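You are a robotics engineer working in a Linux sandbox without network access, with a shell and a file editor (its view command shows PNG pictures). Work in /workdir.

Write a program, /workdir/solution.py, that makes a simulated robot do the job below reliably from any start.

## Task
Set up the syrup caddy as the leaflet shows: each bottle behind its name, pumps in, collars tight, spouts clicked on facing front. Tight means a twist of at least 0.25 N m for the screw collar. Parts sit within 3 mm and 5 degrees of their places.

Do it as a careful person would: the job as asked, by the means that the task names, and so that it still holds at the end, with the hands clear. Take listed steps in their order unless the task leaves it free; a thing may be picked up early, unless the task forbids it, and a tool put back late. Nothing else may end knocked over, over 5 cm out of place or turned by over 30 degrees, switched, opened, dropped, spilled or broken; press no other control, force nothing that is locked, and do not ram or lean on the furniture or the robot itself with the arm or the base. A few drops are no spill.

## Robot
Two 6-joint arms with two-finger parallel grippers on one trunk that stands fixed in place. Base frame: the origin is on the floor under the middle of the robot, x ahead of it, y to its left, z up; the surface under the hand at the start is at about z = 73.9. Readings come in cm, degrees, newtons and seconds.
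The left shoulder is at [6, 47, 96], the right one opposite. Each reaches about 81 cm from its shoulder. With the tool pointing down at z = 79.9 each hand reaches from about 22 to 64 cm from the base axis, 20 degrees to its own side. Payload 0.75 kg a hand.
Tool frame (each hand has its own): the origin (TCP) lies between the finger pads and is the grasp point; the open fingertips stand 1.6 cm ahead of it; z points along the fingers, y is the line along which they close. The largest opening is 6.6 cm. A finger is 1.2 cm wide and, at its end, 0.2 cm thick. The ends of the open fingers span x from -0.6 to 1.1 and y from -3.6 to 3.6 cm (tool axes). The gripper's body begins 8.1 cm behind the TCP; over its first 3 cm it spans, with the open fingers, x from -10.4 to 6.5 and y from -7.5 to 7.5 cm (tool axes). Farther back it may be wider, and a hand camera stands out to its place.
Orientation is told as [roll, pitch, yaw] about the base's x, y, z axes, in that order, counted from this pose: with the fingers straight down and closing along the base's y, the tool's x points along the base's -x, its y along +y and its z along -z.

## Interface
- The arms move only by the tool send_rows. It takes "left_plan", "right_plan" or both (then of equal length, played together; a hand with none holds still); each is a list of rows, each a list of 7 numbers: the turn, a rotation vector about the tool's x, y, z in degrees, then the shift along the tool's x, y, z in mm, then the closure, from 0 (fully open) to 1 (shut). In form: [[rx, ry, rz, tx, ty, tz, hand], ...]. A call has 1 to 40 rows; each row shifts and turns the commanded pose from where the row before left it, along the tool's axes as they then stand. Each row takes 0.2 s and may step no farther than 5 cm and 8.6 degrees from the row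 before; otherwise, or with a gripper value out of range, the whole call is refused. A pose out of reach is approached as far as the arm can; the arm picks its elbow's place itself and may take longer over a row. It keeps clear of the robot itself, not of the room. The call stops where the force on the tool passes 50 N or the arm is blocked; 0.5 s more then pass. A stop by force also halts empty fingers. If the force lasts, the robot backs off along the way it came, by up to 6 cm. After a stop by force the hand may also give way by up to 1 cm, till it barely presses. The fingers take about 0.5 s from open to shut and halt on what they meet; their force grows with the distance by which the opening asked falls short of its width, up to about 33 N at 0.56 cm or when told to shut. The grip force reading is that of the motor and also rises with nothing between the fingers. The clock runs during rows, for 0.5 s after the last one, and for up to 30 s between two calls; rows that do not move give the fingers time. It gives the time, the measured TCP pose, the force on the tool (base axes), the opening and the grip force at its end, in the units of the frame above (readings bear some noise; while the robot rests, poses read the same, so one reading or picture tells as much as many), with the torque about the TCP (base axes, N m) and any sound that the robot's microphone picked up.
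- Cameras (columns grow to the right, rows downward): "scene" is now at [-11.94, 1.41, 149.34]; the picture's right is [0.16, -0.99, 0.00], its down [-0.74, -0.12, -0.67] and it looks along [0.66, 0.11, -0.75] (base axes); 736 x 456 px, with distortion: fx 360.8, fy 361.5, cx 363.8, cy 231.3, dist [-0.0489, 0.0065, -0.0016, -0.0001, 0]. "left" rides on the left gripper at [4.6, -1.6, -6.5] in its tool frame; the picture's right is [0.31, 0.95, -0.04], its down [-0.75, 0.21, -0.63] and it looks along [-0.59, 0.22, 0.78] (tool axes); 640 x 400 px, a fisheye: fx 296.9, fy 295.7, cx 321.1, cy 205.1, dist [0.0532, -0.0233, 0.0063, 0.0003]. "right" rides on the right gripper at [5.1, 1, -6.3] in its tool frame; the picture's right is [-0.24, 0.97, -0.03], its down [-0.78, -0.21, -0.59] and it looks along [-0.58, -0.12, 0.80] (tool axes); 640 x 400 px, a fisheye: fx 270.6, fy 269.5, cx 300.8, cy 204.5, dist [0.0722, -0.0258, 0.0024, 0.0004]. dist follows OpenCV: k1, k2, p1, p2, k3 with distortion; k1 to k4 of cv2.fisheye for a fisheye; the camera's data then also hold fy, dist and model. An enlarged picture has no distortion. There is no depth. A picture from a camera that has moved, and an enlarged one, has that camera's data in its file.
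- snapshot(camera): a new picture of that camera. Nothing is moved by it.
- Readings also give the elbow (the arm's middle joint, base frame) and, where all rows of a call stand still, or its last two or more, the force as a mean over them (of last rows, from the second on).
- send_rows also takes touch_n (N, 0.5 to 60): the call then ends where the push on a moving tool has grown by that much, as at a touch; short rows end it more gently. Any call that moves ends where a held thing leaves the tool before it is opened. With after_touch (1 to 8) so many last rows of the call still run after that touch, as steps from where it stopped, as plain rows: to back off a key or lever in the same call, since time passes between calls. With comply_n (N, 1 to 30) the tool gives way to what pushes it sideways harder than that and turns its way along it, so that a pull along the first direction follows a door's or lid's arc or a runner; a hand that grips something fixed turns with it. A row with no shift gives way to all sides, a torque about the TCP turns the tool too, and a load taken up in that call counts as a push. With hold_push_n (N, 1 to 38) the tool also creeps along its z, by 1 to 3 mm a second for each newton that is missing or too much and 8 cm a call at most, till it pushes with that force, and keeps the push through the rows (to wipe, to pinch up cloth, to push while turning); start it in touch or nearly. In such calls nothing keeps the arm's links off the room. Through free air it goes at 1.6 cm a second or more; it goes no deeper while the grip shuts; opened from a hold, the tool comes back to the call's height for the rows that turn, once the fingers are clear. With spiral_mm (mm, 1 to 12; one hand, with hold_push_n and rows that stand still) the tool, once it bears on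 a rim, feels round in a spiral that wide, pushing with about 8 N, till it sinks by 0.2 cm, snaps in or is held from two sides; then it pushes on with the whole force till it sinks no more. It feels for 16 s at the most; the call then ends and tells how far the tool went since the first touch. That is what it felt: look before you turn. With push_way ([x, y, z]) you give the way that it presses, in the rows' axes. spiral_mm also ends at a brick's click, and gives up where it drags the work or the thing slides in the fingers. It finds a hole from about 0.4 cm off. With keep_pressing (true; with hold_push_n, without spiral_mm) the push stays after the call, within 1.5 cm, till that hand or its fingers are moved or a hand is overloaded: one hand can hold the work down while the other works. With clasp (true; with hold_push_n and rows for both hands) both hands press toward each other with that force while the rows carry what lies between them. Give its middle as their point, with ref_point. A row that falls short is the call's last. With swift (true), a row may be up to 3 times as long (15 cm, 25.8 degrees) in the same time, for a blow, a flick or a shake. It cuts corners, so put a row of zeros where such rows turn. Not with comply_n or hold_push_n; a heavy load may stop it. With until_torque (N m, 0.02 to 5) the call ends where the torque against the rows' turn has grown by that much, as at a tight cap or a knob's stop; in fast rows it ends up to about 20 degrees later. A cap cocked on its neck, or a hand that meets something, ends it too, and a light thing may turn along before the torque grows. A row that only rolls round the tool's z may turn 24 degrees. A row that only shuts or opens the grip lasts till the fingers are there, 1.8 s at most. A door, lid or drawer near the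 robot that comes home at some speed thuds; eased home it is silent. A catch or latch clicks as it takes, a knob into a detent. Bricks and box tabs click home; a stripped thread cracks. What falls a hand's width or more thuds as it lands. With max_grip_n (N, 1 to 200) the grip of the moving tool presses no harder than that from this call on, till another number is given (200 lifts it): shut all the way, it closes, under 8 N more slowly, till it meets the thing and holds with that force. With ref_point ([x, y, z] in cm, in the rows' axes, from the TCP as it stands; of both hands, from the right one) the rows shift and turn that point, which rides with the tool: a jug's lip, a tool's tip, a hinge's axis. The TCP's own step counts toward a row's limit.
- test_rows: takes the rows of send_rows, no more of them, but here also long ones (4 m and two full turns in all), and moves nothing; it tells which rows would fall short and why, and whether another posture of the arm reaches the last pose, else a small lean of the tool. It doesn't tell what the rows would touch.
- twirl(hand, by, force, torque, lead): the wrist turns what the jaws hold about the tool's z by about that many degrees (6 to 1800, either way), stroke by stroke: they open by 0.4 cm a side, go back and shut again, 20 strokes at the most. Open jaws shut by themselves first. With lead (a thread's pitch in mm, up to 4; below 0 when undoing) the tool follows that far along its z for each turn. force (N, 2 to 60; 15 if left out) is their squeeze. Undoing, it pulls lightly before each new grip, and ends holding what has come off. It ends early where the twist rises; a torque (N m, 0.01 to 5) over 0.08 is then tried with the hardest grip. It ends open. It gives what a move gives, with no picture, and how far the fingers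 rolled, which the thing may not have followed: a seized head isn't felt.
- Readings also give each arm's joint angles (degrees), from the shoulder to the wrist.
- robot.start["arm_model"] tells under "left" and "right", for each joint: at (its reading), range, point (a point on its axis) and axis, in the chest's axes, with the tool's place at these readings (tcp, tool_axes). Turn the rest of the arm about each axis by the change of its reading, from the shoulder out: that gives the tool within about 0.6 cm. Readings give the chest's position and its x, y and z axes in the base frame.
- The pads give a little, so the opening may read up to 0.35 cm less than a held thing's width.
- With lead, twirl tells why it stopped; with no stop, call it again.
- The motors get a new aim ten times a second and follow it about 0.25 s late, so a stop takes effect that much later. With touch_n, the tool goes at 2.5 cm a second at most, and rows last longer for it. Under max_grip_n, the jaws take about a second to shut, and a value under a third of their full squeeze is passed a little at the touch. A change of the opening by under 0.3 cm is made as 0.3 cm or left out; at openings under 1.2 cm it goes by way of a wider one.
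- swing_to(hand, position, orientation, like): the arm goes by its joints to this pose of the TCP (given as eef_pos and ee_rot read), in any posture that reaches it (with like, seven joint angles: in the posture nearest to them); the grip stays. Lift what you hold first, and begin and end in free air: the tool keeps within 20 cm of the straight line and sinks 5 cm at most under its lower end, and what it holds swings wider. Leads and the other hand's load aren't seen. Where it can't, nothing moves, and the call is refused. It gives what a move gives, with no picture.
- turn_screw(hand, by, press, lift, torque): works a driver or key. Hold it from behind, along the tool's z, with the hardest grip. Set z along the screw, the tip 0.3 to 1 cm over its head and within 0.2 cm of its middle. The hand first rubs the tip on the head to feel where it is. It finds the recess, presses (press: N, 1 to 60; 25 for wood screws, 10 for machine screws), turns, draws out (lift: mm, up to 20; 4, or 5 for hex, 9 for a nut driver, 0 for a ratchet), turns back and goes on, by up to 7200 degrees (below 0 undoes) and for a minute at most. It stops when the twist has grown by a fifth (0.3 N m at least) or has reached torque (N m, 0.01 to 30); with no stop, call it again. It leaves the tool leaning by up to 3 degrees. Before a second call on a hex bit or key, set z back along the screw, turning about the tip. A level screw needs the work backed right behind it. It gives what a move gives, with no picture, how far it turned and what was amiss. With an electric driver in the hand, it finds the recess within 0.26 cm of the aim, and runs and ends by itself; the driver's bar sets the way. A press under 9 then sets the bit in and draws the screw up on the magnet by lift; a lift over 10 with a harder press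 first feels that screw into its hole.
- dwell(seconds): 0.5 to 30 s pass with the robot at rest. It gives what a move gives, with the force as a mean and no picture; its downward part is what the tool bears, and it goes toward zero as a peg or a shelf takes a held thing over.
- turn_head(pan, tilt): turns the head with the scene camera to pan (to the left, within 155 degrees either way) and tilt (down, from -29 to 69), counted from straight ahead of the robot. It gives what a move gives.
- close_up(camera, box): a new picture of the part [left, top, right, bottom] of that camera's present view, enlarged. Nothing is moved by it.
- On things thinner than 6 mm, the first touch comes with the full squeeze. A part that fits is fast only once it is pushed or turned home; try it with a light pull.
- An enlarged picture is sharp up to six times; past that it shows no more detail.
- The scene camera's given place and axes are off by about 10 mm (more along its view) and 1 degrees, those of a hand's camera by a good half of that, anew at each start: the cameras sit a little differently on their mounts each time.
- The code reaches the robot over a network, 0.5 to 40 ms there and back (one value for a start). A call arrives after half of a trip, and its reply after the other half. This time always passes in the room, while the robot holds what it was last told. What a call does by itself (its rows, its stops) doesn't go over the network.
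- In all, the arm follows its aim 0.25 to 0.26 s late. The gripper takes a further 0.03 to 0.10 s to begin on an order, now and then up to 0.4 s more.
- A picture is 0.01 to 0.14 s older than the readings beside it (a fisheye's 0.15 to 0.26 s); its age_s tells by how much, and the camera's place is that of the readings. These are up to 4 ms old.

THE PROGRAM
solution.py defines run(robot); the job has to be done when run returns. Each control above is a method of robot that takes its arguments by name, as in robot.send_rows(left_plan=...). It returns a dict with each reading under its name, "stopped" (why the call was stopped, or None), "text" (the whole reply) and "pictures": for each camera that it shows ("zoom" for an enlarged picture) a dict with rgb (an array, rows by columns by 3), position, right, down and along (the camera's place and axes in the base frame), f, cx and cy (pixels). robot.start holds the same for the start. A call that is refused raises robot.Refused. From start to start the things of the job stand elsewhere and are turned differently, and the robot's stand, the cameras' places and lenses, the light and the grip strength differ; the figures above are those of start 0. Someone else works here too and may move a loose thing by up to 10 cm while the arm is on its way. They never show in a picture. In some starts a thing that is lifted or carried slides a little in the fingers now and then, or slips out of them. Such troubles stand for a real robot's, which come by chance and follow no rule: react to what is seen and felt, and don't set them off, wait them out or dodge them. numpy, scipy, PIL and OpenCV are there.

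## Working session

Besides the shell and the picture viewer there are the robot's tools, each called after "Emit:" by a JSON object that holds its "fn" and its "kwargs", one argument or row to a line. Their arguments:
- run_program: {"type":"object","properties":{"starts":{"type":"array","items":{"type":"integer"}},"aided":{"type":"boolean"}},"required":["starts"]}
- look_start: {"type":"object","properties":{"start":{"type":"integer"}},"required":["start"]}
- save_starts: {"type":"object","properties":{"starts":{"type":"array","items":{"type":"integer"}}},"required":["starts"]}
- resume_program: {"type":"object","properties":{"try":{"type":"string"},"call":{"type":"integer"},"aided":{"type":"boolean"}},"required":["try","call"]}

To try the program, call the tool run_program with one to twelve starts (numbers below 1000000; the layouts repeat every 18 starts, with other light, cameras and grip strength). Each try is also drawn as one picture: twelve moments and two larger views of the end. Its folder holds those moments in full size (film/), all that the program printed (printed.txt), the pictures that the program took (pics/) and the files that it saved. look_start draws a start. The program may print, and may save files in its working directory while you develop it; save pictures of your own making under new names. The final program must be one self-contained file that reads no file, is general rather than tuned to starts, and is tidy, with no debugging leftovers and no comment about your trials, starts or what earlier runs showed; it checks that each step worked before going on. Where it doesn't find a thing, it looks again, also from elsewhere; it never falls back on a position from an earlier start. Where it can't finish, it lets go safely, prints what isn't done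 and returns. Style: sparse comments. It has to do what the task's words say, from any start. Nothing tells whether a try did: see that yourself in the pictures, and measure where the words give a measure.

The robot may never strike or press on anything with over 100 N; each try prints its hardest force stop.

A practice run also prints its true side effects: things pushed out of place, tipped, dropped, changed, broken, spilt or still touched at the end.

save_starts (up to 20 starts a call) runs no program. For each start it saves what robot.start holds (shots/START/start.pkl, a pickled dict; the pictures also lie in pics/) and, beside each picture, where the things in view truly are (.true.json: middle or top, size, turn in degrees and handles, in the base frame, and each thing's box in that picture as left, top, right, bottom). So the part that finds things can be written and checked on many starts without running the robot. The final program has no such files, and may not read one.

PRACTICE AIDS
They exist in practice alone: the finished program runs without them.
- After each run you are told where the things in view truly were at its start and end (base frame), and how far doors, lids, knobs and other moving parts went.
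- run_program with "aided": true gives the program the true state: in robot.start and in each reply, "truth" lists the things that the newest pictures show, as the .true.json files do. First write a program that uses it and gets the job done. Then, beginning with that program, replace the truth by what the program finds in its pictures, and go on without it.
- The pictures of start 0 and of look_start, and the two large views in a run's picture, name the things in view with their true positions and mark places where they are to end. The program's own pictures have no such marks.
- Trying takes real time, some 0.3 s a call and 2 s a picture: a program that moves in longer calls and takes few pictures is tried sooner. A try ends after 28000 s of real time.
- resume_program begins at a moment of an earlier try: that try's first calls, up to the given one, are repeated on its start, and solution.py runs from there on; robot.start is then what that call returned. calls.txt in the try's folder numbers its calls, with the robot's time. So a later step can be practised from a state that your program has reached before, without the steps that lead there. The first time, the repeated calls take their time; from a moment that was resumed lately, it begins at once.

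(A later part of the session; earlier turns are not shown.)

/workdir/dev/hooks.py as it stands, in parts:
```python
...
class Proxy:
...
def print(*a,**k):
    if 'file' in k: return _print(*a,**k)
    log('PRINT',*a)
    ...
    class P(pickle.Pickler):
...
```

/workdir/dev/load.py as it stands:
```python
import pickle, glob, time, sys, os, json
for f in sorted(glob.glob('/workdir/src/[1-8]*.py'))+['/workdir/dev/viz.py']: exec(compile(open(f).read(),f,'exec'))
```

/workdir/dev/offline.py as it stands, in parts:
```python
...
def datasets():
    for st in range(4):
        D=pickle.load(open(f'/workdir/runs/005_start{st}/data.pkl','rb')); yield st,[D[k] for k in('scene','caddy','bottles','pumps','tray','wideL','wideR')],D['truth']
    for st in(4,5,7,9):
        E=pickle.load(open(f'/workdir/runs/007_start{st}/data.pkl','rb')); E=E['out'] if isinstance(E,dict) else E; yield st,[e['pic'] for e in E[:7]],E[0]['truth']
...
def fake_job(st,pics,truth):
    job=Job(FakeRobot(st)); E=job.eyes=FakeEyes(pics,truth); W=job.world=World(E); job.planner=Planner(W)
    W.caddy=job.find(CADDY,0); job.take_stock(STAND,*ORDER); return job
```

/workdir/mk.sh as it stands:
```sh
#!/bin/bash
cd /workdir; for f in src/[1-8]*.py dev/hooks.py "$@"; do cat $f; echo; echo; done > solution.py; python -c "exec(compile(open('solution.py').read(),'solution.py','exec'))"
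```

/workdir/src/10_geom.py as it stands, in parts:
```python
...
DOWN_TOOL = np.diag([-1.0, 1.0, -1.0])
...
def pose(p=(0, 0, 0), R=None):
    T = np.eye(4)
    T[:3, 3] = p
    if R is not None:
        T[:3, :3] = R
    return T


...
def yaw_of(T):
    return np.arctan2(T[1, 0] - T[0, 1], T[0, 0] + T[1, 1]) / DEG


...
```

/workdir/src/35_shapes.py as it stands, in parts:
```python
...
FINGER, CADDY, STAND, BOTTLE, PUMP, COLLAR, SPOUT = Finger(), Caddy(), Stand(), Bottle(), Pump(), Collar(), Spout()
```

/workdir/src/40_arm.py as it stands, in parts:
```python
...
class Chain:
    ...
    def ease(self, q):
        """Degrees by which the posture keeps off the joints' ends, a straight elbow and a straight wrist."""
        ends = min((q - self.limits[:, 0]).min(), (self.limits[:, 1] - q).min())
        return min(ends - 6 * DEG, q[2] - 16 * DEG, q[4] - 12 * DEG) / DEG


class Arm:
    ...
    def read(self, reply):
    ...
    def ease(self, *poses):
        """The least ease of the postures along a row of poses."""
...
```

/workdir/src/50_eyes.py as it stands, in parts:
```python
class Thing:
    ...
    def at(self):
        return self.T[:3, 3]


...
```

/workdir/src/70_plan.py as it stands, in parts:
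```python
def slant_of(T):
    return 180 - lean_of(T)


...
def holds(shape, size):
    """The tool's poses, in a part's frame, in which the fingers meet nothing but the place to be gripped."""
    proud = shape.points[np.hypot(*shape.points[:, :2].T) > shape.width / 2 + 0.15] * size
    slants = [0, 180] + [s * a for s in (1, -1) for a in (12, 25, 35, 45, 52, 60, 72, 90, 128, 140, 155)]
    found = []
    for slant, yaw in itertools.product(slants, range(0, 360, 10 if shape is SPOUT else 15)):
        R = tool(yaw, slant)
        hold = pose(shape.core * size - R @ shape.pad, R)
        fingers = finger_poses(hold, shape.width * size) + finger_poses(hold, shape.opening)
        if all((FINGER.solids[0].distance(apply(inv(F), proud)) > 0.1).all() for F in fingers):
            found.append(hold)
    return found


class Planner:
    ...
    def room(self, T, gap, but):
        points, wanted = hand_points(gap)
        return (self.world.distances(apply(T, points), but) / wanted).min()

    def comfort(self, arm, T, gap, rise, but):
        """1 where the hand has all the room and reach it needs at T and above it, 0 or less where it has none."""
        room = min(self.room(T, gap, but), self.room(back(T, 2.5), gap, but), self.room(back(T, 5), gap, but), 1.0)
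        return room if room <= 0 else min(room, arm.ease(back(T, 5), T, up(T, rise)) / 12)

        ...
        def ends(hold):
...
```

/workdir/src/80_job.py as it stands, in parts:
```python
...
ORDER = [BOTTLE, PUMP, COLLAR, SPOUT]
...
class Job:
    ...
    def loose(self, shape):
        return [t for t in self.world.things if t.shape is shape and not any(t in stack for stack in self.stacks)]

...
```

```bash
cd /workdir && sed -n 1,260p src/80_job.py
```

```text
WORK_PLACE = np.array([32.0, -7.0])
ORDER = [BOTTLE, PUMP, COLLAR, SPOUT]
TWIST = 0.36


class Job:
    def __init__(self, robot):
        self.robot = robot
        self.left, self.right = self.arms = Arm(robot, "left"), Arm(robot, "right")
        self.eyes = Eyes(robot, self.arms)
        self.world = World(self.eyes)
        self.planner = Planner(self.world)
        self.stacks = [[], [], []]
        self.tight, self.clicked, self.facing = set(), set(), set()
        self.syrups = self.held = None

    # Moving about

    def hover(self, arm, T):
        """A pose above T from which the hand passes over everything."""
        tops = [apply(t.T, t.shape.points * self.eyes.size)[:, 2].max() for t in self.world.things]
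        T = up(T, max(max(tops + [self.eyes.table + 16]) + 4.5 - T[2, 3], 0))
        inward = -about_z(arm.heading(T[:3, 3]))[:, 0]
        return next((H for H in (shifted(T, inward * d) for d in range(0, 16, 2)) if arm.ease(H) > 6), T)

    def park(self, arm):
        if not arm.parked:
            high = self.hover(arm, arm.T)
            if high[2, 3] > arm.T[2, 3] + 0.5:
                arm.move(high)
            arm.closure = 0.0
            arm.travel(pose([27, 53 * arm.side, 105], tool(0)))
            arm.parked = True

    def let_go(self, arm, gap):
        arm.load, self.held = 0.0, None
        arm.follow([arm.q])
        arm.jaws(gap)
        arm.move(back(arm.T, 4.5), speed=2)

    def persist(self, action, *args, tries=8):
        """Tries a step again, with the hands cleared, till it has worked."""
        for left in reversed(range(tries)):
            try:
                return action(*args)
            except (Trouble, self.robot.Refused) as trouble:
                print(f"{action.__name__}: {trouble}")
                self.clear_hands()
                if not left:
                    raise Trouble(trouble)

    def clear_hands(self):
        """Puts back what is held and takes both hands away."""
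        for arm in self.arms:
            try:
                if self.held and self.held.arm is arm and arm.gap > 0.6:
                    arm.move(up(arm.T, self.held.part.shape.rise), speed=1.5)
                    self.set_down(self.held.origin)
            except Trouble:
                self.feel_down(arm)
            for _ in range(3):
                try:
                    if arm.closure == 1:
                        self.let_go(arm, min(arm.gap + 1.6, 6.6))
                    self.park(arm)
                except Trouble:
                    arm.swing(arm.q - np.array([0, 8, 0, 0, 0, 0]) * DEG)

    def feel_down(self, arm):
        if arm.gap > 0.6:
            row = [0, 0, 0, *map(float, -10 * arm.T[2, :3]), 1]
            arm.read(self.robot.send_rows(**{arm.hand + "_plan": [row] * 30}, touch_n=10))
            arm.swing(arm.q)

    # The caddy

    def find(self, shape, near):
        found = self.world.hunt(shape, 1, near)
        if not found:
            raise Trouble(f"the {shape.name} is not to be seen")
        return found[0]

    def open_eyes(self):
        for arm in self.arms:
            self.park(arm)
        self.eyes.face(-3, 50)
        for arm in self.arms:
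            views = [(self.eyes.lenses[arm], self.robot.start[arm.hand + "_finger_gap"])]
            arm.jaws(4.6)
            views.append((self.eyes.hand(arm).view, arm.gap))
            arm.closure = 0.0
            self.eyes.find_fingers(arm, views)

    def new_stance(self):
        """Finds the caddy in the scene and adds that sighting to the calibration."""
        eyes, world = self.eyes, self.world
        for _ in range(2):
            world.caddy = caddy = world.caddy or self.find(CADDY, 0)
            shot = eyes.scene(caddy.at + 2 * UP, 19)
            fit = eyes.measure([caddy], [shot], [3, 3, 3, 0.03, 0.03, 0.1], {0: 5, 1: 9, 5: 0.2}, blur=4)
            if fit.score > 0.6 and fit.seen > 0.9:
                eyes.stances.append(fit.T)
                eyes.note(shot, fit)
                caddy.T, self.stance = eyes.calibrate(), shot.back @ fit.T
                return
            world.things.remove(caddy)
            world.caddy = None
        raise Trouble("the caddy is not to be seen")

    def sight_caddy(self, arm, views):
        """Calibrates an arm by looking at the caddy from several postures."""
        eyes, caddy, before = self.eyes, self.world.caddy, list(self.eyes.sightings)
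        for yaw, tilt, along in views:
            R = tool(arm.heading(caddy.at) - arm.side * yaw, tilt)
            T = pose(apply(caddy.T, [0, along * arm.side, 3]) - R @ [2.2, 0, 14], R)
            T = next((H for H in (back(T, d) for d in (0, 3, 6)) if self.planner.room(H, 6.6, []) > 1.5), back(T, 9))
            if arm.ease(T) > 3:
                if arm.parked:
                    arm.travel(self.hover(arm, T))
                arm.travel(T)
                shot = eyes.hand(arm)
                fit = eyes.measure([caddy], [shot], [2, 2, 1, 0.05, 0.05, 0.07], {0: 4, 1: 4, 2: 1.8, 5: 0.12})
                if fit.score > 0.5:
                    eyes.note(shot, fit, arm)
                    caddy.T = eyes.calibrate()
        self.park(arm)
        if len(eyes.sightings) < len(before) + len(views) // 2 or self.caddy_shift()[1] > 0.5:
            eyes.sightings = before
            self.new_stance()
            raise Trouble(f"the {arm.hand} camera did not see the caddy stand still")

    def caddy_shift(self):
        """The move that takes the caddy and its load to where they are seen, and how far it takes a corner."""
        caddy, things = self.world.caddy, self.world.things
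        shot = self.eyes.scene(caddy.at + 6 * UP, 24)
        for reach in ({0: 1.5, 1: 1.5, 5: 0.1}, {0: 11, 1: 11, 5: 0.4}):
            fit = self.eyes.measure([caddy] + [s[0] for s in self.stacks if s], [shot], [3, 3, 0, 0, 0, 0.2], reach, things, blur=4)
            if fit.score > 0.5:
                corners = apply(caddy.T, CADDY.points)
                return fit.move, np.linalg.norm(apply(fit.move, corners) - corners, axis=1).max()
        return np.eye(4), np.inf

    def follow_caddy(self):
        move, length = self.caddy_shift()
        if length > 0.3:
            for thing in [self.world.caddy] + sum(self.stacks, []):
                thing.T = move @ thing.T

    def fetch_caddy(self):
        """Draws the caddy, by the walls between two pockets, to where the hands can work from straight above."""
        eyes, arm = self.eyes, self.right
        self.new_stance()
        self.take_stock(STAND, PUMP, BOTTLE)
        self.sight_caddy(arm, [(10, 30, 3), (-25, 35, 0), (-40, 40, 0)])
        caddy, (half_way, goal) = self.world.caddy, self.planner.drag()
        hold = pose(np.array([-1.0, -POCKET_PITCH / 2, 5.0]) * eyes.size, tool(0, 35))
        arm.closure = 0.2
        arm.travel(self.hover(arm, caddy.T @ hold))
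        arm.move(up(caddy.T @ hold, 4))
        fit = eyes.measure([caddy], [eyes.hand(arm)], [1, 1, 0.3, 0.01, 0.01, 0.05], {0: 1.5, 1: 1.5})
        if fit.score < 0.45:
            raise Trouble("the caddy is not where it was seen")
        arm.move(fit.T @ hold, speed=1.5)
        arm.jaws(0)
        if abs(arm.gap / eyes.size - 2.1) > 0.6:
            raise Trouble("the fingers missed the caddy")
        arm.move(half_way @ hold, goal @ hold, speed=1.2)
        now = arm.T @ inv(hold)
        arm.move(pose([*(2 * goal - now)[:2, 3], eyes.table], about_z(-yaw_of(now))) @ hold, speed=1)
        now = arm.T @ inv(hold)
        caddy.T = pose([*now[:2, 3], eyes.table], about_z(yaw_of(now)))
        self.let_go(arm, 5.3)
        self.park(arm)
        self.new_stance()
        if norm(self.world.caddy.at - goal[:3, 3]) > 3 or abs(yaw_of(self.world.caddy.T)) > 8:
            raise Trouble("the caddy has not come to its place")

    def calibrate_arms(self):
        self.persist(self.sight_caddy, self.left, [(10, 30, 3), (50, 30, 0), (-40, 35, 2), (0, 38, -5), (85, 20, 6), (30, 5, 8)])
        self.persist(self.sight_caddy, self.right, [(-10, 30, 0), (-55, 0, -3), (-90, 25, 2), (-130, 0, 2), (40, 25, 0), (20, 0, 0)])
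        self.world.things, self.world.stand = [self.world.caddy], None

    # Loose parts

    def loose(self, shape):
        return [t for t in self.world.things if t.shape is shape and not any(t in stack for stack in self.stacks)]

    def missing(self, shape):
        return (1 if shape is STAND else 3) - sum(t.shape is shape for t in self.world.things)

    def take_stock(self, *shapes):
        """Looks whether the loose things of these shapes are still there, and looks for those that are not."""
        world = self.world
        world.refresh([t for shape in shapes for t in self.loose(shape)])
        for shape in shapes:
            if shape is STAND and self.missing(STAND):
                world.stand = None
                world.stand = self.find(STAND, -30)
            elif self.missing(shape):
                world.hunt(shape, self.missing(shape), 20 if shape is BOTTLE else -20)

    def search_by_hand(self, shape):
        """Looks with the hands' cameras at the places that are hidden from the head."""
        eyes, caddy = self.eyes, self.world.caddy
        places = [(self.right, apply(caddy.T, [x, y, 0])) for x, y in ((11, -7), (11, 7), (22, -22), (-9, -20), (-9, 0))]
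        for arm, place in places + [(self.left, apply(caddy.T, [x, 27, 0])) for x in (22, -5)]:
            poses = [self.hover(arm, pose(place - R @ [-9, 0, 20], R))
                     for R in (tool(arm.heading(place) + yaw, tilt) for tilt in (-20, 0, 15) for yaw in (0, 40))]
            T = next((T for T in poses if arm.ease(T) > 5), None)
            if T is not None and not self.loose(shape):
                self.park(self.left if arm is self.right else self.right)
                arm.travel(T)
                self.world.scan(shape, 1, [shape.upright] + shape.fallen, eyes.hand(arm, place, 16),
                                functools.partial(eyes.hand, arm, half=12))
        self.clear_hands()

    def read_names(self):
        """Pairs each name plate with the bottle of its colour: green, red and dark brown."""
        def ranked(colours):
            green = max(range(3), key=lambda i: colours[i][1] / (colours[i][0] + 10))
            return [green] + sorted(set(range(3)) - {green}, key=lambda i: colours[i][0] - colours[i][1])

        self.take_stock(STAND, *ORDER)
        if self.missing(BOTTLE):
            raise Trouble("not all bottles are to be seen")
        syrups = [self.world.syrup_colour(bottle) for bottle in self.loose(BOTTLE)]
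        self.syrups = {k: syrups[i] for k, i in zip(ranked(self.world.name_colours()), ranked(syrups))}

    def pocket_for(self, part):
        """The pocket that waits for this part."""
        waiting = [k for k in (2, 1, 0) if len(self.stacks[k]) == ORDER.index(part.shape)]
        if part.shape is not BOTTLE:
            return waiting[0]
        colour = self.world.syrup_colour(part)
        return min(waiting, key=lambda k: np.std(np.log((colour + 15) / (self.syrups[k] + 15))))

    def seat(self, shape, k):
        """Where a part belongs, with its x toward the caddy's front."""
        caddy, size = self.world.caddy, self.eyes.size
        T = caddy.T @ pose(np.array([0, (k - 1) * POCKET_PITCH, POCKET_FLOOR + shape.seat]) * size, about_z(180))
        under = self.stacks[k][:ORDER.index(shape)]
        if under:
            T[:2, 3] = self.world.core(under[-1])[:2]
        return T

    # Taking and placing

    def take(self, arm, part, hold):
        eyes, world, shape = self.eyes, self.world, part.shape
        near = part.T @ hold @ pose([-1, 0, -5])
        arm.closure = 0.0 if self.planner.room(near, 6.6, [part]) > 1 else 1 - shape.opening / 6.6
        shots = [] if lean_of(part.T) < 8 and shape is not BOTTLE else [eyes.scene(world.core(part), 16)]
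        arm.travel(self.hover(arm, near))
        arm.move(near)
        shots.append(eyes.hand(arm, world.core(part), 4 + 0.4 * np.abs(shape.points).max()))
        lean = 0.05 if len(shots) > 1 else 0.01
        for group, spread in ((shots, [0.5, 0.5, 0.5, lean, lean, 0.05]), (shots[-1:], [0.5, 0.5, 0.15, 0.01, 0.01, 0.05]))[-len(shots):]:
            fit = eyes.measure([part], group, spread, {0: 1, 1: 1, 2: 0.6}, world.things, blur=4)
            part.T = fit.T
        if fit.score < shape.sure - 0.08:
```

```bash
cd /workdir && sed -n 260,520p src/80_job.py; cat dev/hooks.py dev/main5.py
```

```text
        if fit.score < shape.sure - 0.08:
            world.things.remove(part)
            raise Trouble(f"the {shape.name} is not where it was seen")
        goal = part.T @ hold
        arm.closure = 1 - shape.opening / 6.6
        arm.move(back(goal, 2.5), back(goal, 1), speed=1.5)
        for T in (back(goal, 1), goal):
            if T is goal:
                arm.move(goal, speed=1)
            if norm(arm.T[:3, 3] - T[:3, 3]) > 0.6:
                arm.move(back(goal, 4))
                raise Trouble(f"something is in the way of the fingers at the {shape.name}")
        arm.settle(goal, 0.12, tries=3)
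        arm.jaws(0)
        if abs(arm.gap - shape.width * eyes.size) > 0.3:
            raise Trouble(f"the fingers missed the {shape.name}")
        self.held, arm.load = Held(arm, part), shape.weight
        arm.move(up(arm.T, self.planner.lift(part)), speed=1.2)

    def see_held(self, below=0.0):
        """Measures how the part lies in the fingers; the picture also shows what is that far below it."""
        arm, part, eyes = self.held.arm, self.held.part, self.eyes
        part.T = arm.T @ self.held.grip
        bulk = apply(part.T, part.shape.points * eyes.size)
        shots = [eyes.hand(arm, self.world.core(part) - UP * (1 + below / 2), 4 + 0.35 * np.ptp(bulk[:, 2]) + 0.4 * below)]
        if part.shape.tone == LIGHT:
            shots.append(eyes.scene(bulk.mean(0), 16))
        pivot = arm.T @ pose(part.shape.pad)
        spread = [0.3, 0.1, 0.3, 0.03, 0.08, 0.05]
        fit = eyes.measure([part], shots, spread, {0: 0.5, 2: 0.6, 4: 0.1}, self.world.things, pivot)
        if fit.score < 0.5:
            swung = [pivot @ pose(R=turn([0, a * DEG, 0])) @ inv(pivot) @ part.T for a in range(-96, 97, 12)]
            wide = eyes.measure([part], shots, np.multiply(spread, 2), {0: 1, 2: 1, 4: 0.1}, self.world.things, pivot, swung, blur=4)
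            fit = wide if wide.worth > fit.worth + 0.05 else fit
        if fit.score < 0.25 or arm.gap < 0.6:
            raise Trouble(f"the {part.shape.name} is not in the fingers as it should be")
        part.T, self.held.grip = fit.T, inv(arm.T) @ fit.T
        return shots

    def carry(self, end, rise):
        arm, part = self.held.arm, self.held.part
        part.T = arm.T @ self.held.grip
        arm.move(*self.planner.route(arm, part, up(self.held.tool_for(end), rise)), speed=2.2 if arm.load else 3.2)

    def lower(self, end, rise, past=0.2):
        """Lowers the held part step by step; tells whether it came all the way."""
        arm, goal = self.held.arm, self.held.tool_for(end)
        for height in np.linspace(rise, -past, max(int(rise / 1.4), 2) + 2)[1:]:
            arm.move(up(goal, height), speed=0.6)
            if arm.T[2, 3] - goal[2, 3] > max(height, 0) + 0.5:
                return False
        return True

    def set_down(self, end):
        arm, part = self.held.arm, self.held.part
        rise = self.planner.lift(Thing(part.shape, end)) if lean_of(end) < 20 else 3.0
        self.carry(end, rise)
        self.see_held()
        arm.move(up(self.held.tool_for(end), rise))
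        self.lower(end, rise, 0.1)
        part.T = arm.T @ self.held.grip
        self.let_go(arm, part.shape.opening)
        self.world.things.remove(part)

    def put_on(self, k, end):
        """Lines the held part up with its seat and lowers it there."""
        arm, part, eyes = self.held.arm, self.held.part, self.eyes
        shape, stack = part.shape, self.stacks[k]
        rise, lowest = shape.rise * eyes.size, UP * shape.points[:, 2].min() * eyes.size
        self.carry(end, rise + 1.2)
        for _ in range(3):
            shots = self.see_held(4.0)
            under = stack[-2:][::-1] if shape is SPOUT else stack[-1:] or [self.world.caddy]
            fit = eyes.measure(under, shots, [0.2, 0.2, 0.05, 0, 0, 0.02], {0: 0.5, 1: 0.5}, self.world.things)
            if fit.score > 0.35:
                for thing in under:
                    thing.T = fit.move @ thing.T
            end[:3, 3] = self.seat(shape, k)[:3, 3]
            above = up(self.held.tool_for(end), rise)
            arm.move(above, speed=1)
            arm.settle(above, 0.07 if shape.tone == DARK else 0.12, apply(self.held.grip, lowest))
            arm.heard = ""
            if self.lower(end, rise):
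                break
            arm.move(up(above, 1.2), speed=1)
        else:
            raise Trouble(f"the {shape.name} does not go on")
        if shape is SPOUT:
            self.click(k)
        part.T = end
        self.let_go(arm, shape.opening + 0.5)
        self.seated(part, k, [eyes.hand(arm, self.world.core(part), 6)])

    def seated(self, part, k, shots):
        """Adds the part to the pocket's stack if the pictures show it on its seat."""
        seat = self.seat(part.shape, k)
        guesses = [seat @ pose(R=R) for R in (SPOUT.upright if part.shape is SPOUT else [np.eye(3)])]
        probe = Thing(part.shape, seat)
        fit = self.eyes.measure([probe], shots, [0.1, 0.1, 0.5, 0.02, 0.02, 0.1], {0: 0.2, 1: 0.2, 2: 1.5, 5: 0.1},
                                [t for t in self.world.things if t is not part], guesses=guesses, blur=4)
        if fit.score > 0.38 and fit.seen > 0.3 and norm(fit.T[:3, 3] - seat[:3, 3]) < 0.7:
            part.T = fit.T
            self.stacks[k].append(part)
            if part not in self.world.things:
                self.world.things.append(part)

    def placed(self, shape):
        return sum(len(stack) > ORDER.index(shape) for stack in self.stacks)

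    def add_part(self, shape, count):
        """Brings the number of parts of this shape in the caddy up to count."""
        world, arms = self.world, self.arms if shape is BOTTLE else self.arms[::-1]
        for _ in range(5):
            self.clear_hands()
            self.follow_caddy()
            world.refresh(self.loose(shape))
            for k, stack in enumerate(self.stacks):
                if self.missing(shape) and len(stack) == ORDER.index(shape):
                    seat = self.seat(shape, k)
                    self.seated(Thing(shape, seat), k, [self.eyes.scene(apply(seat, shape.core), 16)])
            if self.placed(shape) >= count:
                return
            self.take_stock(*([BOTTLE] if shape is BOTTLE else [STAND] + ORDER[ORDER.index(shape):]))
            if not self.loose(shape):
                self.search_by_hand(shape)
            if not self.loose(shape):
                raise Trouble(f"no {shape.name} is to be seen")
            parts = sorted(self.loose(shape), key=lambda t: (lean_of(t.T) > 30, t.at[0]))
            for part in parts:
                k = self.pocket_for(part)
                _, arm, hold, end = self.planner.choose(arms[:1] if shape is SPOUT else arms, part, self.ends(shape, k), self.stacks[k])
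                if arm:
                    self.take(arm, part, hold)
                    self.see_held()
                    self.put_on(k, end)
                    break
            else:
                _, arm, hold, end = self.planner.regrip(arms, parts[0])
                self.take(arm, parts[0], hold)
                self.see_held()
                self.set_down(end)
            if self.placed(shape) >= count:
                return
        raise Trouble(f"no {shape.name} has come onto its seat")

    def ends(self, shape, k):
        seats = [self.seat(shape, k) @ pose(R=about_z(yaw)) for yaw in shape.turns]
        return lambda hold: [(seat.copy(), abs(slant_of(hold) - shape.slant) / 100) for seat in seats
                             if slant_of(hold) < shape.most_slant + 1]

    # Fastening

    def grip_from_above(self, part, T):
        arm = self.right
        arm.closure = 1 - (part.shape.opening + 0.4) / 6.6
        if norm(arm.T[:3, 3] - T[:3, 3]) > 8 or norm(turn_of(arm.T[:3, :3] @ T[:3, :3].T)) > 50 * DEG:
            self.clear_hands()
            arm.closure = 1 - (part.shape.opening + 0.4) / 6.6
            arm.travel(self.hover(arm, T))
        arm.move(up(T, 3.5), T, speed=1.5, within=0.08)

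    def collar_height(self, k, shots):
        """How far the collar stands above the end of its thread."""
        collar = self.stacks[k][2]
        fit = self.eyes.measure([collar], shots, [0.15, 0.15, 0.5, 0.02, 0.02, 0], {0: 0.4, 1: 0.4, 2: 1.2}, self.world.things, blur=4)
        if fit.score < 0.35:
            raise Trouble("the collar is not to be seen on its bottle")
        collar.T = fit.T
        return collar.at[2] - self.seat(COLLAR, k)[2, 3] + THREAD_TRAVEL * self.eyes.size

    def tighten(self, k):
        arm, collar = self.right, self.stacks[k][2]
        if arm.parked:
            self.follow_caddy()
        self.grip_from_above(collar, pose(collar.at + UP * 1.7 - tool(arm.heading(collar.at))[:, 0] * 0, tool(arm.heading(collar.at))))
        for by in (660, 120, 120, 120, 120):
            reply = arm.read(self.robot.twirl(hand=arm.hand, by=by, lead=4, torque=TWIST, force=15))
            if reply["stopped"]:
                break
        arm.swing(arm.q)
        self.let_go(arm, 5.5)
        height = self.collar_height(k, [self.eyes.hand(arm, collar.at, 6)])
        if "twist" not in str(reply["stopped"]) or height > 0.35:
            raise Trouble("the collar is not yet tight")
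        self.stacks[k][1].T[:2, 3] = collar.at[:2]
        self.tight.add(k)

    def click(self, k):
        arm = self.right
        q, point = arm.q.copy(), apply(arm.T, SPOUT.pad)
        for newtons in (12, 19, 26, 32, 38):
            if "snap" not in arm.heard and arm.force[2] < 38:
                arm.press(q, newtons, point)
        if "snap" in arm.heard:
            self.clicked.add(k)

    def face_front(self, k):
        """Looks at a spout; turns it to the front and presses it home if need be."""
        arm, spout, eyes = self.right, self.stacks[k][3], self.eyes
        for _ in range(4):
            seat = self.seat(SPOUT, k)
            R = tool(yaw_of(self.world.caddy.T) + 30)
            view = pose(spout.at + UP * 6.5, R)
            if arm.parked:
                self.follow_caddy()
                arm.travel(self.hover(arm, view))
            arm.closure = 0.0
            arm.travel(view)
            shots = [eyes.hand(arm, self.world.core(spout), 6), eyes.scene(spout.at, 16)]
            fit = eyes.measure([spout], shots[:1], [0.2, 0.2, 0.15, 0, 0, 0.1], {0: 0.5, 1: 0.5, 5: 0.15}, self.world.things,
                               guesses=[pose(spout.at, about_z(yaw_of(spout.T)))], blur=4)
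            if fit.score < 0.35:
                raise Trouble("the spout is not to be seen on its pump")
            spout.T = fit.T
            askew = wrap(yaw_of(seat) - yaw_of(spout.T))
            if abs(askew) < 2.2 and k in self.clicked:
                self.facing.add(k)
                return
            grips = [spout.T @ pose(SPOUT.core * eyes.size - R @ SPOUT.pad, R) for R in map(tool, (180, 205, 155, 0))]
            turns = [pose(spout.at, about_z(a)) @ pose(-spout.at) for a in np.linspace(0, askew, 8)]
            grip = max(grips, key=lambda T: min(arm.ease(*[move @ T for move in turns]), 15))
            self.grip_from_above(spout, grip)
            arm.heard = ""
            arm.jaws(0)
            arm.move(*[move @ grip for move in turns], speed=1)
            if k not in self.clicked:
                self.click(k)
            spout.T = turns[-1] @ spout.T
            self.let_go(arm, 5)
        raise Trouble("the spout does not click on facing front")

    # The whole job

    def work(self):
        self.persist(self.open_eyes, tries=2)
        self.persist(self.fetch_caddy, tries=4)
        self.calibrate_arms()
        self.persist(self.read_names, tries=3)
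        for shape, count in itertools.product(ORDER, (1, 2, 3)):
            self.fit_on(shape, count)

    def fit_on(self, shape, count):
        self.persist(self.add_part, shape, count)
        for k, stack in enumerate(self.stacks):
            if len(stack) == 3 and k not in self.tight:
                self.persist(self.tighten, k, tries=3)
            if len(stack) == 4 and k not in self.facing:
                self.persist(self.face_front, k, tries=3)


class Held:
    def __init__(self, arm, part):
        self.arm, self.part, self.origin, self.grip = arm, part, part.T.copy(), inv(arm.T) @ part.T

    def tool_for(self, T):
        return T @ inv(self.grip)
import sys, pickle, time, traceback, os, glob, json
exec(open('/workdir/dev/viz.py').read())
np.set_printoptions(precision=2,suppress=True,linewidth=220)
LOG=[None]
def log(*a):
    if LOG[0] is None: LOG[0]=open('log.txt','w',buffering=1)
    print(' '.join(' '.join(map(str,[PX.n]+[round(float(x),2) if isinstance(x,(float,np.floating)) else x for x in a])).replace('syrup ','').replace('[ ','[').split()),file=LOG[0])
class Proxy:
    time=0; n=0; truth=[]; last=None; echo=False
    def bind(s,r): s.r=r; s.start=r.start; s.Refused=r.Refused; s.truth=r.start.get('truth',[])
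    def __getattr__(s,name):
        f=getattr(s.r,name)
        def call(**k):
            s.n+=1
            try: r=f(**k)
            except s.Refused as e: log('REFUSED',name,e); raise
            s.truth=r.get('truth',s.truth); s.last=r; s.time=r.get('time_s',s.time)
            odd={a:b for a,b in r.items() if not a.startswith(('left_','right_','chest','head pan','left joints allow','right joints allow','stopped in')) and a not in('truth','text','pictures','time_s') and b is not None}
            if odd and name not in('snapshot','close_up'): log(name,odd)
            return r
        return call
PX=Proxy()
NAMES={'Caddy':'caddy','Stand':'stand','Bottle':'bottle','Pump':'syrup pump','Collar':'collar','Spout':'spout'}
def true_pose(t):
    n=t['name']; s=max(t['size'])/{'caddy':24.2,'stand':22,'bottle':11.6,'pump':13.3,'collar':3.5,'spout':5.8}[n.split()[-1]]
    T=pose([*t['centre'][:2],t['foot_top_z'][0]],about_z(t['yaw']))
    if 'spout' in n: T=T@pose(R=about_z(-90))@pose([-1.5*s,0,0])
    if n.endswith('pump'): T=T@pose([0,0,9.8*s])
    if 'caddy' in n or 'stand' in n: T=T@pose(R=about_z(90))
    return T
def show(T): return f'{T[:3,3]} yaw {yaw_of(T):.1f} lean {lean_of(T):.1f}'
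def vs(thing,T=None):
    T=thing.T if T is None else T
    c=[t for t in things(PX.truth,NAMES.get(type(thing.shape).__name__,'?')) if 'size' in t]
    if not c: return show(T)
    t=min(c,key=lambda t:norm(true_pose(t)[:3,3]-T[:3,3])); U=true_pose(t)
    return show(T)+f' | true {U[:3,3]} yaw {yaw_of(U):.0f} tilt {t["tilt"]}'
_shot=Shot.__init__
def shot_init(s,*a,**k): _shot(s,*a,**k); s.n=PX.n
Shot.__init__=shot_init
_measure=Eyes.measure
KEEP=[]; QUIET=[0]
def measure(self,ths,shots,*a,**k):
    t0=time.process_time(); f=_measure(self,ths,shots,*a,**k)
    if not QUIET[0]: log('  see',sys._getframe(1).f_code.co_name,ths[0].shape.name,len(ths),[s.n for s in shots],f'sc {f.score:.2f} seen {f.seen:.2f} x',f.x[:3],(f.x[3:]/DEG).round(1),vs(ths[0],f.T),f'{time.process_time()-t0:.1f}s')
    for s in shots if not QUIET[0] else []:
        S=[(s.view,t.shape,s.back@f.move@t.T@scaled(self.size),1) for t in ths]+[(s.view,FINGER,s.back@F,0) for F in s.fingers]
        S+=[(s.view,t.shape,s.back@t.T@scaled(self.size),0) for t in k.get('screens',()) if t not in ths]
        KEEP.append((s.n,[(type(q[1]).__name__,q[2],q[3]) for q in S]))
    return f
Eyes.measure=measure
def traced(cls,name,quiet=False,after=None,before=None):
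    f=getattr(cls,name)
    @functools.wraps(f)
    def g(self,*a,**k):
        t0=time.process_time()
        if before: log(name.upper(),*before(self,*a))
        QUIET[0]+=quiet
        try: r=f(self,*a,**k)
        finally: QUIET[0]-=quiet
        if after: log(' ',name,*after(self,r,*a),f'{time.process_time()-t0:.1f}s')
        return r
    setattr(cls,name,g)
def keep_thing(w,t,shot): KEEP.append((shot.n,[(type(t.shape).__name__,shot.back@t.T@scaled(w.eyes.size),1)])); return shot.n
traced(World,'scan',True,lambda s,r,shape,n,rests,wide,c:[shape.name,len(r),'of',n,'rests',len(rests),'pic',wide.n])
traced(World,'confirm',True,lambda s,r,t,shot:[t.shape.name,r,vs(t),keep_thing(s,t,shot)])
traced(World,'refresh',True,lambda s,r,ts:[len(ts),'lost',[(t.shape.name,t.at) for t in ts if t not in s.things]])
traced(World,'syrup_colour',after=lambda s,r,b:[r]); traced(World,'name_colours',after=lambda s,r:r)
traced(Planner,'choose',after=lambda s,r,arms,part,*a:[r[0]]+([r[1].hand,'slant',slant_of(r[2]),'pick',slant_of(part.T@r[2]),'place',slant_of(r[3]@r[2]),show(r[3])] if r[1] else []))
traced(Planner,'route',after=lambda s,r,*a:[len(r),[T[:3,3].round().astype(int).tolist() for T in r[::4]]])
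traced(Planner,'drag',after=lambda s,r:[show(T) for T in r])
traced(Eyes,'calibrate',after=lambda s,r:[s.size,s.table,show(r)])
traced(Arm,'jaws',after=lambda s,r,g:[g,s.gap])
traced(Arm,'press',after=lambda s,r,q,n,p:[n,s.force,s.moment,s.T[:3,3]])
traced(Arm,'settle',after=lambda s,r,g,*a:[(s.T-g)[:3,3]])
traced(Job,'lower',after=lambda s,r,end,*a:[r,(s.held.arm.T@s.held.grip-end)[:3,3],s.held.arm.force])
traced(Job,'collar_height',after=lambda s,r,*a:[r])
traced(Job,'add_part',before=lambda s,sh,n:[sh.name,n,'t',PX.time])
for n_ in('fetch_caddy','sight_caddy','take','put_on','set_down','tighten','face_front','search_by_hand'): traced(Job,n_,before=lambda s,*a:[x for x in a if isinstance(x,int)])
_print=print
def print(*a,**k):
    if 'file' in k: return _print(*a,**k)
    log('PRINT',*a)
def verdict(job):
    job.eyes.scene(); T=[t for t in PX.truth if 'centre' in t]; C=true_pose(things(T,'caddy')[0]); s=max(things(T,'caddy')[0]['size'])/24.2; out=[]
    for n in('bottle','syrup pump','collar','spout'):
        row=[]
        for t in sorted(things(T,n),key=lambda t:t['centre'][1]):
            U=inv(C)@true_pose(t); p=U[:3,3]; row.append(f"{t['name'][:4] if n=='bottle' else ''}({p[0]:.1f} {wrap(p[1],7.82*s):.1f} z{p[2]/s:.2f} y{wrap(yaw_of(U)+180,{'bottle':90,'spout':360}.get(n,1e-3)):.0f} t{t['tilt']})")
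        out.append(n[-6:]+' '+' '.join(row))
    log('VERDICT',show(C),' | '.join(out))
def named():
    g={k:v for k,v in globals().items() if isinstance(v,Shape) or (isinstance(v,type) and v.__module__==Shape.__module__)}; g['PX']=PX; return g
View.__getstate__=lambda v:{k:x for k,x in v.__dict__.items() if k not in('rgb','smooth','fields','usable')}
def checkpoint(job,name):
    ids={id(v):k for k,v in named().items()}
    class P(pickle.Pickler):
        def persistent_id(s,o): return ids.get(id(o))
    with open(f'ck_{name}.pkl','wb') as f: P(f).dump((job,PX.n,PX.last['time_s'] if 'time_s' in PX.last else None,PX.start0))
    log('CHECKPOINT',name)
def restore(run,name):
    class U(pickle.Unpickler):
        def persistent_load(s,k): return named()[k]
    st=os.getcwd().split('_start')[-1].split('_')[0]
    job,PX.n,t,PX.start0=U(open(glob.glob(f'/workdir/runs/{run}_start{st}/ck_{name}.pkl')[0],'rb')).load(); PX.start=PX.start0
    return job
def run(robot):
    PX.bind(robot); PX.start0={k:v for k,v in robot.start.items() if k!='pictures'}
    t0=time.time()
    try: main(PX)
    except Exception: log(traceback.format_exc())
    pickle.dump(KEEP,open('fits.pkl','wb'))
    log('END real',time.time()-t0,'cpu',time.process_time())
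_fit_on=Job.fit_on
def fit_on(self,shape,count):
    checkpoint(self,f'{shape.name}{count}'); _fit_on(self,shape,count)
Job.fit_on=fit_on
def main(robot):
    job = Job(robot)
    try: job.work()
    finally:
        job.clear_hands(); checkpoint(job,'end')
        if PX.truth: verdict(job)
```

```bash
cd /workdir && cat > t.py <<'E'
exec(open('dev/offline.py').read())
np.set_printoptions(precision=2,suppress=True)
import collections
for sh in ORDER:
    H=holds(sh,1.0); print(sh.name,len(H),sorted(collections.Counter(round(slant_of(h)) for h in H).items()))
for st,pics,truth in datasets():
    if st!=1: continue
    job=fake_job(st,pics,truth); W,P,E=job.world,job.planner,job.eyes
    W.caddy.T=pose([32,-7,E.table])
    part=sorted(job.loose(BOTTLE),key=lambda t:t.at[0])[0]
    print([(t.shape.name,t.at) for t in W.things])
    for hold in holds(BOTTLE,round(E.size,2))[:400:12]:
        T=part.T@hold
        print(round(slant_of(T)),round(yaw_of(T[:3,:3]@DOWN_TOOL)),round(P.room(T,4.5,[part]),2),round(job.left.ease(T),1),round(P.comfort(job.left,T,4.5,3,[part]),2),[round(P.comfort(job.left,e@hold,4.5,6.2,[part]),2) for e,_ in job.ends(BOTTLE,1)(hold)])
E
python t.py
```

```text
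bottle 64 [(72, 24), (90, 40)]
pump 408 [(0, 24), (12, 48), (25, 48), (35, 48), (45, 48), (52, 48), (60, 48), (72, 48), (90, 48)]
collar 576 [(0, 24), (12, 48), (25, 48), (35, 48), (45, 48), (52, 48), (60, 48), (72, 48), (90, 48), (128, 48), (140, 48), (155, 48), (180, 24)]
spout 414 [(0, 20), (12, 40), (25, 38), (35, 34), (45, 34), (52, 34), (60, 30), (72, 28), (90, 28), (128, 30), (140, 38), (155, 40), (180, 20)]
[('caddy', array([32. , -7. , 73.7])), ('stand', array([ 55.94, -38.52,  74.13])), ('bottle', array([56.72, 10.41, 73.89])), ('bottle', array([54.83, 18.47, 73.86])), ('bottle', array([58.07, 25.17, 73.7 ])), ('pump', array([ 64.04, -33.6 ,  85.66])), ('pump', array([ 61.44, -45.74,  85.95])), ('pump', array([ 62.98, -39.8 ,  85.64])), ('collar', array([ 58.57, -37.26,  75.04])), ('collar', array([ 58.67, -32.38,  75.01])), ('collar', array([ 55.05, -43.31,  75.08])), ('spout', array([ 47.22, -39.03,  74.8 ])), ('spout', array([ 49.  , -31.3 ,  74.78])), ('spout', array([ 47.27, -43.38,  74.76]))]
72 4 2.59 23.3 1.0 []
90 4 2.41 10.8 0.67 []
90 -178 -0.2 -1.0 -0.2 []
60 3 -0.21 -1.0 -0.21 []
72 3 -0.21 -1.0 -0.21 []
72 -176 2.01 25.1 1.0 []
90 2 -0.4 -1.0 -0.4 []
89 -87 -0.84 -1.0 -0.84 []
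```

```bash
cd /workdir && sed -i 's/shape.width \/ 2 + 0.15\]/shape.width \/ 2 + 0.25]/' src/70_plan.py && time python t2.py
```

```text
1 drag [ 54.4 -11.3  73.6] 19 [(array([40.4, -6.2]), 19), (array([32., -7.]), 0)] 0.1
{1: array([41.7, 85.6, 18. ], dtype=float32), 0: array([41.8, 32. , 37. ], dtype=float32), 2: array([109.7,  20.5,  33.6], dtype=float32)} [array([50.3, 32.3, 25.7], dtype=float32), array([ 37.5, 113.8,  35. ], dtype=float32), array([117.1,  24.4,  30.1], dtype=float32)]
bottle 0 [54.8 18.5] 0.89 left 35 yaws -57 -60 0.3s 0.5s [55 19 91] [49 16 93] [44  8 93] [39  0 93] [35 -9 93] [ 32 -15  93]
bottle 2 [56.7 10.4] 0.99 left 25 yaws -45 -45 0.0s 0.0s [55 10 90] [47  5 91] [39  1 93]
bottle 1 [58.1 25.2] 0.99 left 25 yaws -45 -45 0.0s 0.0s [57 23 89] [52 15 90] [48  6 91] [43 -3 92] [36 -7 93]
pump 2 [ 61.5 -45.8] 0.99 right 25 yaws 1 60 0.2s 0.0s [ 60 -43 100] [ 56 -35 100] [ 53 -26 100] [ 49 -17 101] [ 45  -8 101] [ 41   1 101] [ 32   1 101]
pump 1 [ 63.  -39.8] 1.0 right 25 yaws 15 55 0.1s 0.0s [ 61 -38 100] [ 56 -30 100] [ 50 -21 100] [ 45 -13 101] [ 39  -7 101]
pump 0 [ 64.  -33.6] 1.0 right 25 yaws 15 55 0.1s 0.0s [ 62 -32 100] [ 54 -26 100] [ 47 -20 101] [ 39 -15 101]
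collar 2 [ 55.1 -43.3] 0.85 right 25 yaws -30 50 0.3s 0.1s [ 54 -41  81] [ 51 -32  84] [ 49 -23  86] [ 46 -14  89] [43 -6 92] [39  1 94]
collar 1 [ 58.6 -37.3] 0.08 right 35 yaws -45 15 0.9s 0.0s [ 57 -35  81] [ 52 -27  85] [ 48 -19  88] [ 43 -11  92] [36 -7 94]
collar 0 [ 58.7 -32.4] 0.84 right 25 yaws 0 60 0.2s 0.0s [ 57 -31  81] [ 51 -25  86] [ 45 -20  91] [ 39 -15  94]
spout 2 [ 47.2 -39. ] 0.92 right 0 yaws -66 50 0.1s 1.2s [ 47 -39  83] [ 47 -37  89] [ 43 -28  91] [ 40 -19  92] [ 36 -10  94] [33 -1 95]
spout 1 [ 47.3 -43.4] 0.9 right 0 yaws -52 130 0.0s 0.0s [ 47 -41  82] [ 46 -33  85] [ 44 -24  89] [ 42 -15  92] [41 -7 95] [32 -7 95]
spout 0 [ 49.  -31.3] 0.82 right 0 yaws -72 130 0.0s 0.0s [ 48 -30  82] [ 45 -23  88] [ 42 -17  94] [ 34 -15  95]
bottle 90 ['regrip 0.3 l a90 p15 e90', 'direct 0.5 l a45 p45 e0', 'direct 0.5 l a45 p45 e0', 'direct -0.3 r a45 p47 e0'] 1s
pump 84 ['direct 0.6 r a52 p32 e0', 'direct 0.2 r a60 p24 e0', 'direct 0.3 r a52 p32 e0', 'direct 0.4 r a52 p32 e0'] 1s
collar 180 ['regrip -0.6 r a140 p40 e101'] 0s
collar 90 ['regrip -0.3 r a52 p40 e13', 'regrip -0.5 r a52 p40 e13', 'regrip -0.0 r a52 p40 e13', 'regrip -0.1 r a52 p40 e13'] 1s
spout 20 ['direct 0.8 r a0 p20 e0', 'direct 0.9 r a0 p20 e0', 'direct 0.8 r a12 p10 e0', 'direct 0.9 r a0 p20 e0'] 0s
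spout 180 ['regrip -0.6 r a140 p40 e103', 'regrip -0.7 r a140 p40 e103', 'regrip -0.7 r a140 p40 e103', 'regrip 0.3 r a180 p0 e180'] 1s
spout 90 ['regrip -0.4 r a128 p40 e92', 'regrip -1.0 r a52 p40 e13', 'regrip -0.5 r a52 p40 e13', 'regrip 0.0 r a90 p15 e90'] 1s
spout 67 ['regrip -0.5 r a60 p14 e90', 'regrip -0.1 r a35 p33 e0', 'regrip 0.3 r a25 p43 e0', 'regrip 0.3 r a35 p33 e0'] 2s
spout 67 ['regrip 0.2 r a35 p33 e0', 'regrip 0.3 r a35 p33 e0', 'regrip -0.1 r a45 p25 e6', 'regrip 0.3 r a35 p33 e0'] 1s
spout 90 ['regrip -0.5 r a52 p40 e13', 'regrip 0.0 r a90 p15 e90', 'regrip 0.1 r a90 p15 e90', 'regrip -0.6 r a52 p40 e13'] 1s
4 drag [49.4 -2.9 74.1] -9 [(array([39. , -5.7]), -9), (array([32., -7.]), 0)] 0.1
{1: array([ 64.1, 145.8,  84.5], dtype=float32), 2: array([62.3, 47.5, 38.2], dtype=float32), 0: array([114.7,  40.2,  31.7], dtype=float32)} [array([118. ,  34.4,  25.9], dtype=float32), array([ 47.9, 120.2,  58.2], dtype=float32), array([56.7, 39.1, 31. ], dtype=float32)]
bottle 1 [50.2 31.5] 0.99 left 25 yaws -42 -45 0.0s 0.1s [48 31 90] [42 25 90] [42 15 90] [41  5 91] [41 -4 92] [34 -7 92]
bottle 2 [52.6 24. ] 0.99 left 25 yaws -30 -60 0.0s 0.1s [51 23 89] [44 18 90] [42  8 91] [39  1 92]
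bottle 0 [55.1 17. ] 0.86 left 35 yaws -22 -45 0.4s 1.6s [55 17 92] [55 15 98] [53  7 98] [47  0 98] [40 -7 98] [ 33 -13  98] [ 32 -15  92]
pump 2 [ 56.1 -24.2] 1.0 right 25 yaws 15 55 0.1s 0.0s [ 55 -22 100] [ 50 -14 100] [ 45  -5 100] [ 39   1 100]
pump 1 [ 58.2 -30.1] 1.0 right 25 yaws 15 55 0.1s 0.0s [ 57 -28 100] [ 51 -21 100] [ 45 -13 100] [ 39  -7 100]
pump 0 [ 60.3 -36. ] 1.0 right 25 yaws 15 55 0.1s 0.0s [ 58 -34 100] [ 52 -27 100] [ 46 -20 100] [ 39 -15 100]
collar 2 [ 50.8 -24.9] 0.78 right 25 yaws 0 40 0.3s 0.0s [ 50 -23  81] [ 47 -15  85] [44 -7 89] [41  1 93] [32  1 93]
collar 1 [ 53.4 -31.3] 0.6 right 25 yaws 0 40 0.5s 0.0s [ 52 -29  81] [ 48 -22  85] [ 45 -15  89] [41 -7 93] [32 -7 93]
collar 0 [ 55.  -39.8] 0.82 right 25 yaws 45 45 0.2s 0.0s [ 54 -38  81] [ 49 -30  85] [ 45 -23  89] [ 41 -15  93] [ 32 -15  93]
spout 2 [ 42.8 -28.4] 0.92 right 0 yaws -23 130 0.0s 0.5s [ 43 -29  83] [ 43 -22  85] [ 40 -14  88] [36 -6 91] [32  1 95]
spout 1 [ 45.6 -34.7] 0.92 right 0 yaws -65 50 0.0s 0.0s [ 45 -33  82] [ 44 -24  86] [ 43 -15  90] [41 -7 95] [32 -7 95]
spout 0 [ 46.3 -39.7] 0.86 right 0 yaws -69 130 0.0s 0.0s [ 46 -38  82] [ 44 -30  87] [ 42 -21  91] [ 39 -15  95]
real	0m43.959s
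user	0m48.787s
sys	0m0.909s
```

```bash
cd /workdir && ./mk.sh dev/main5.py
```

```text
(no output)
```

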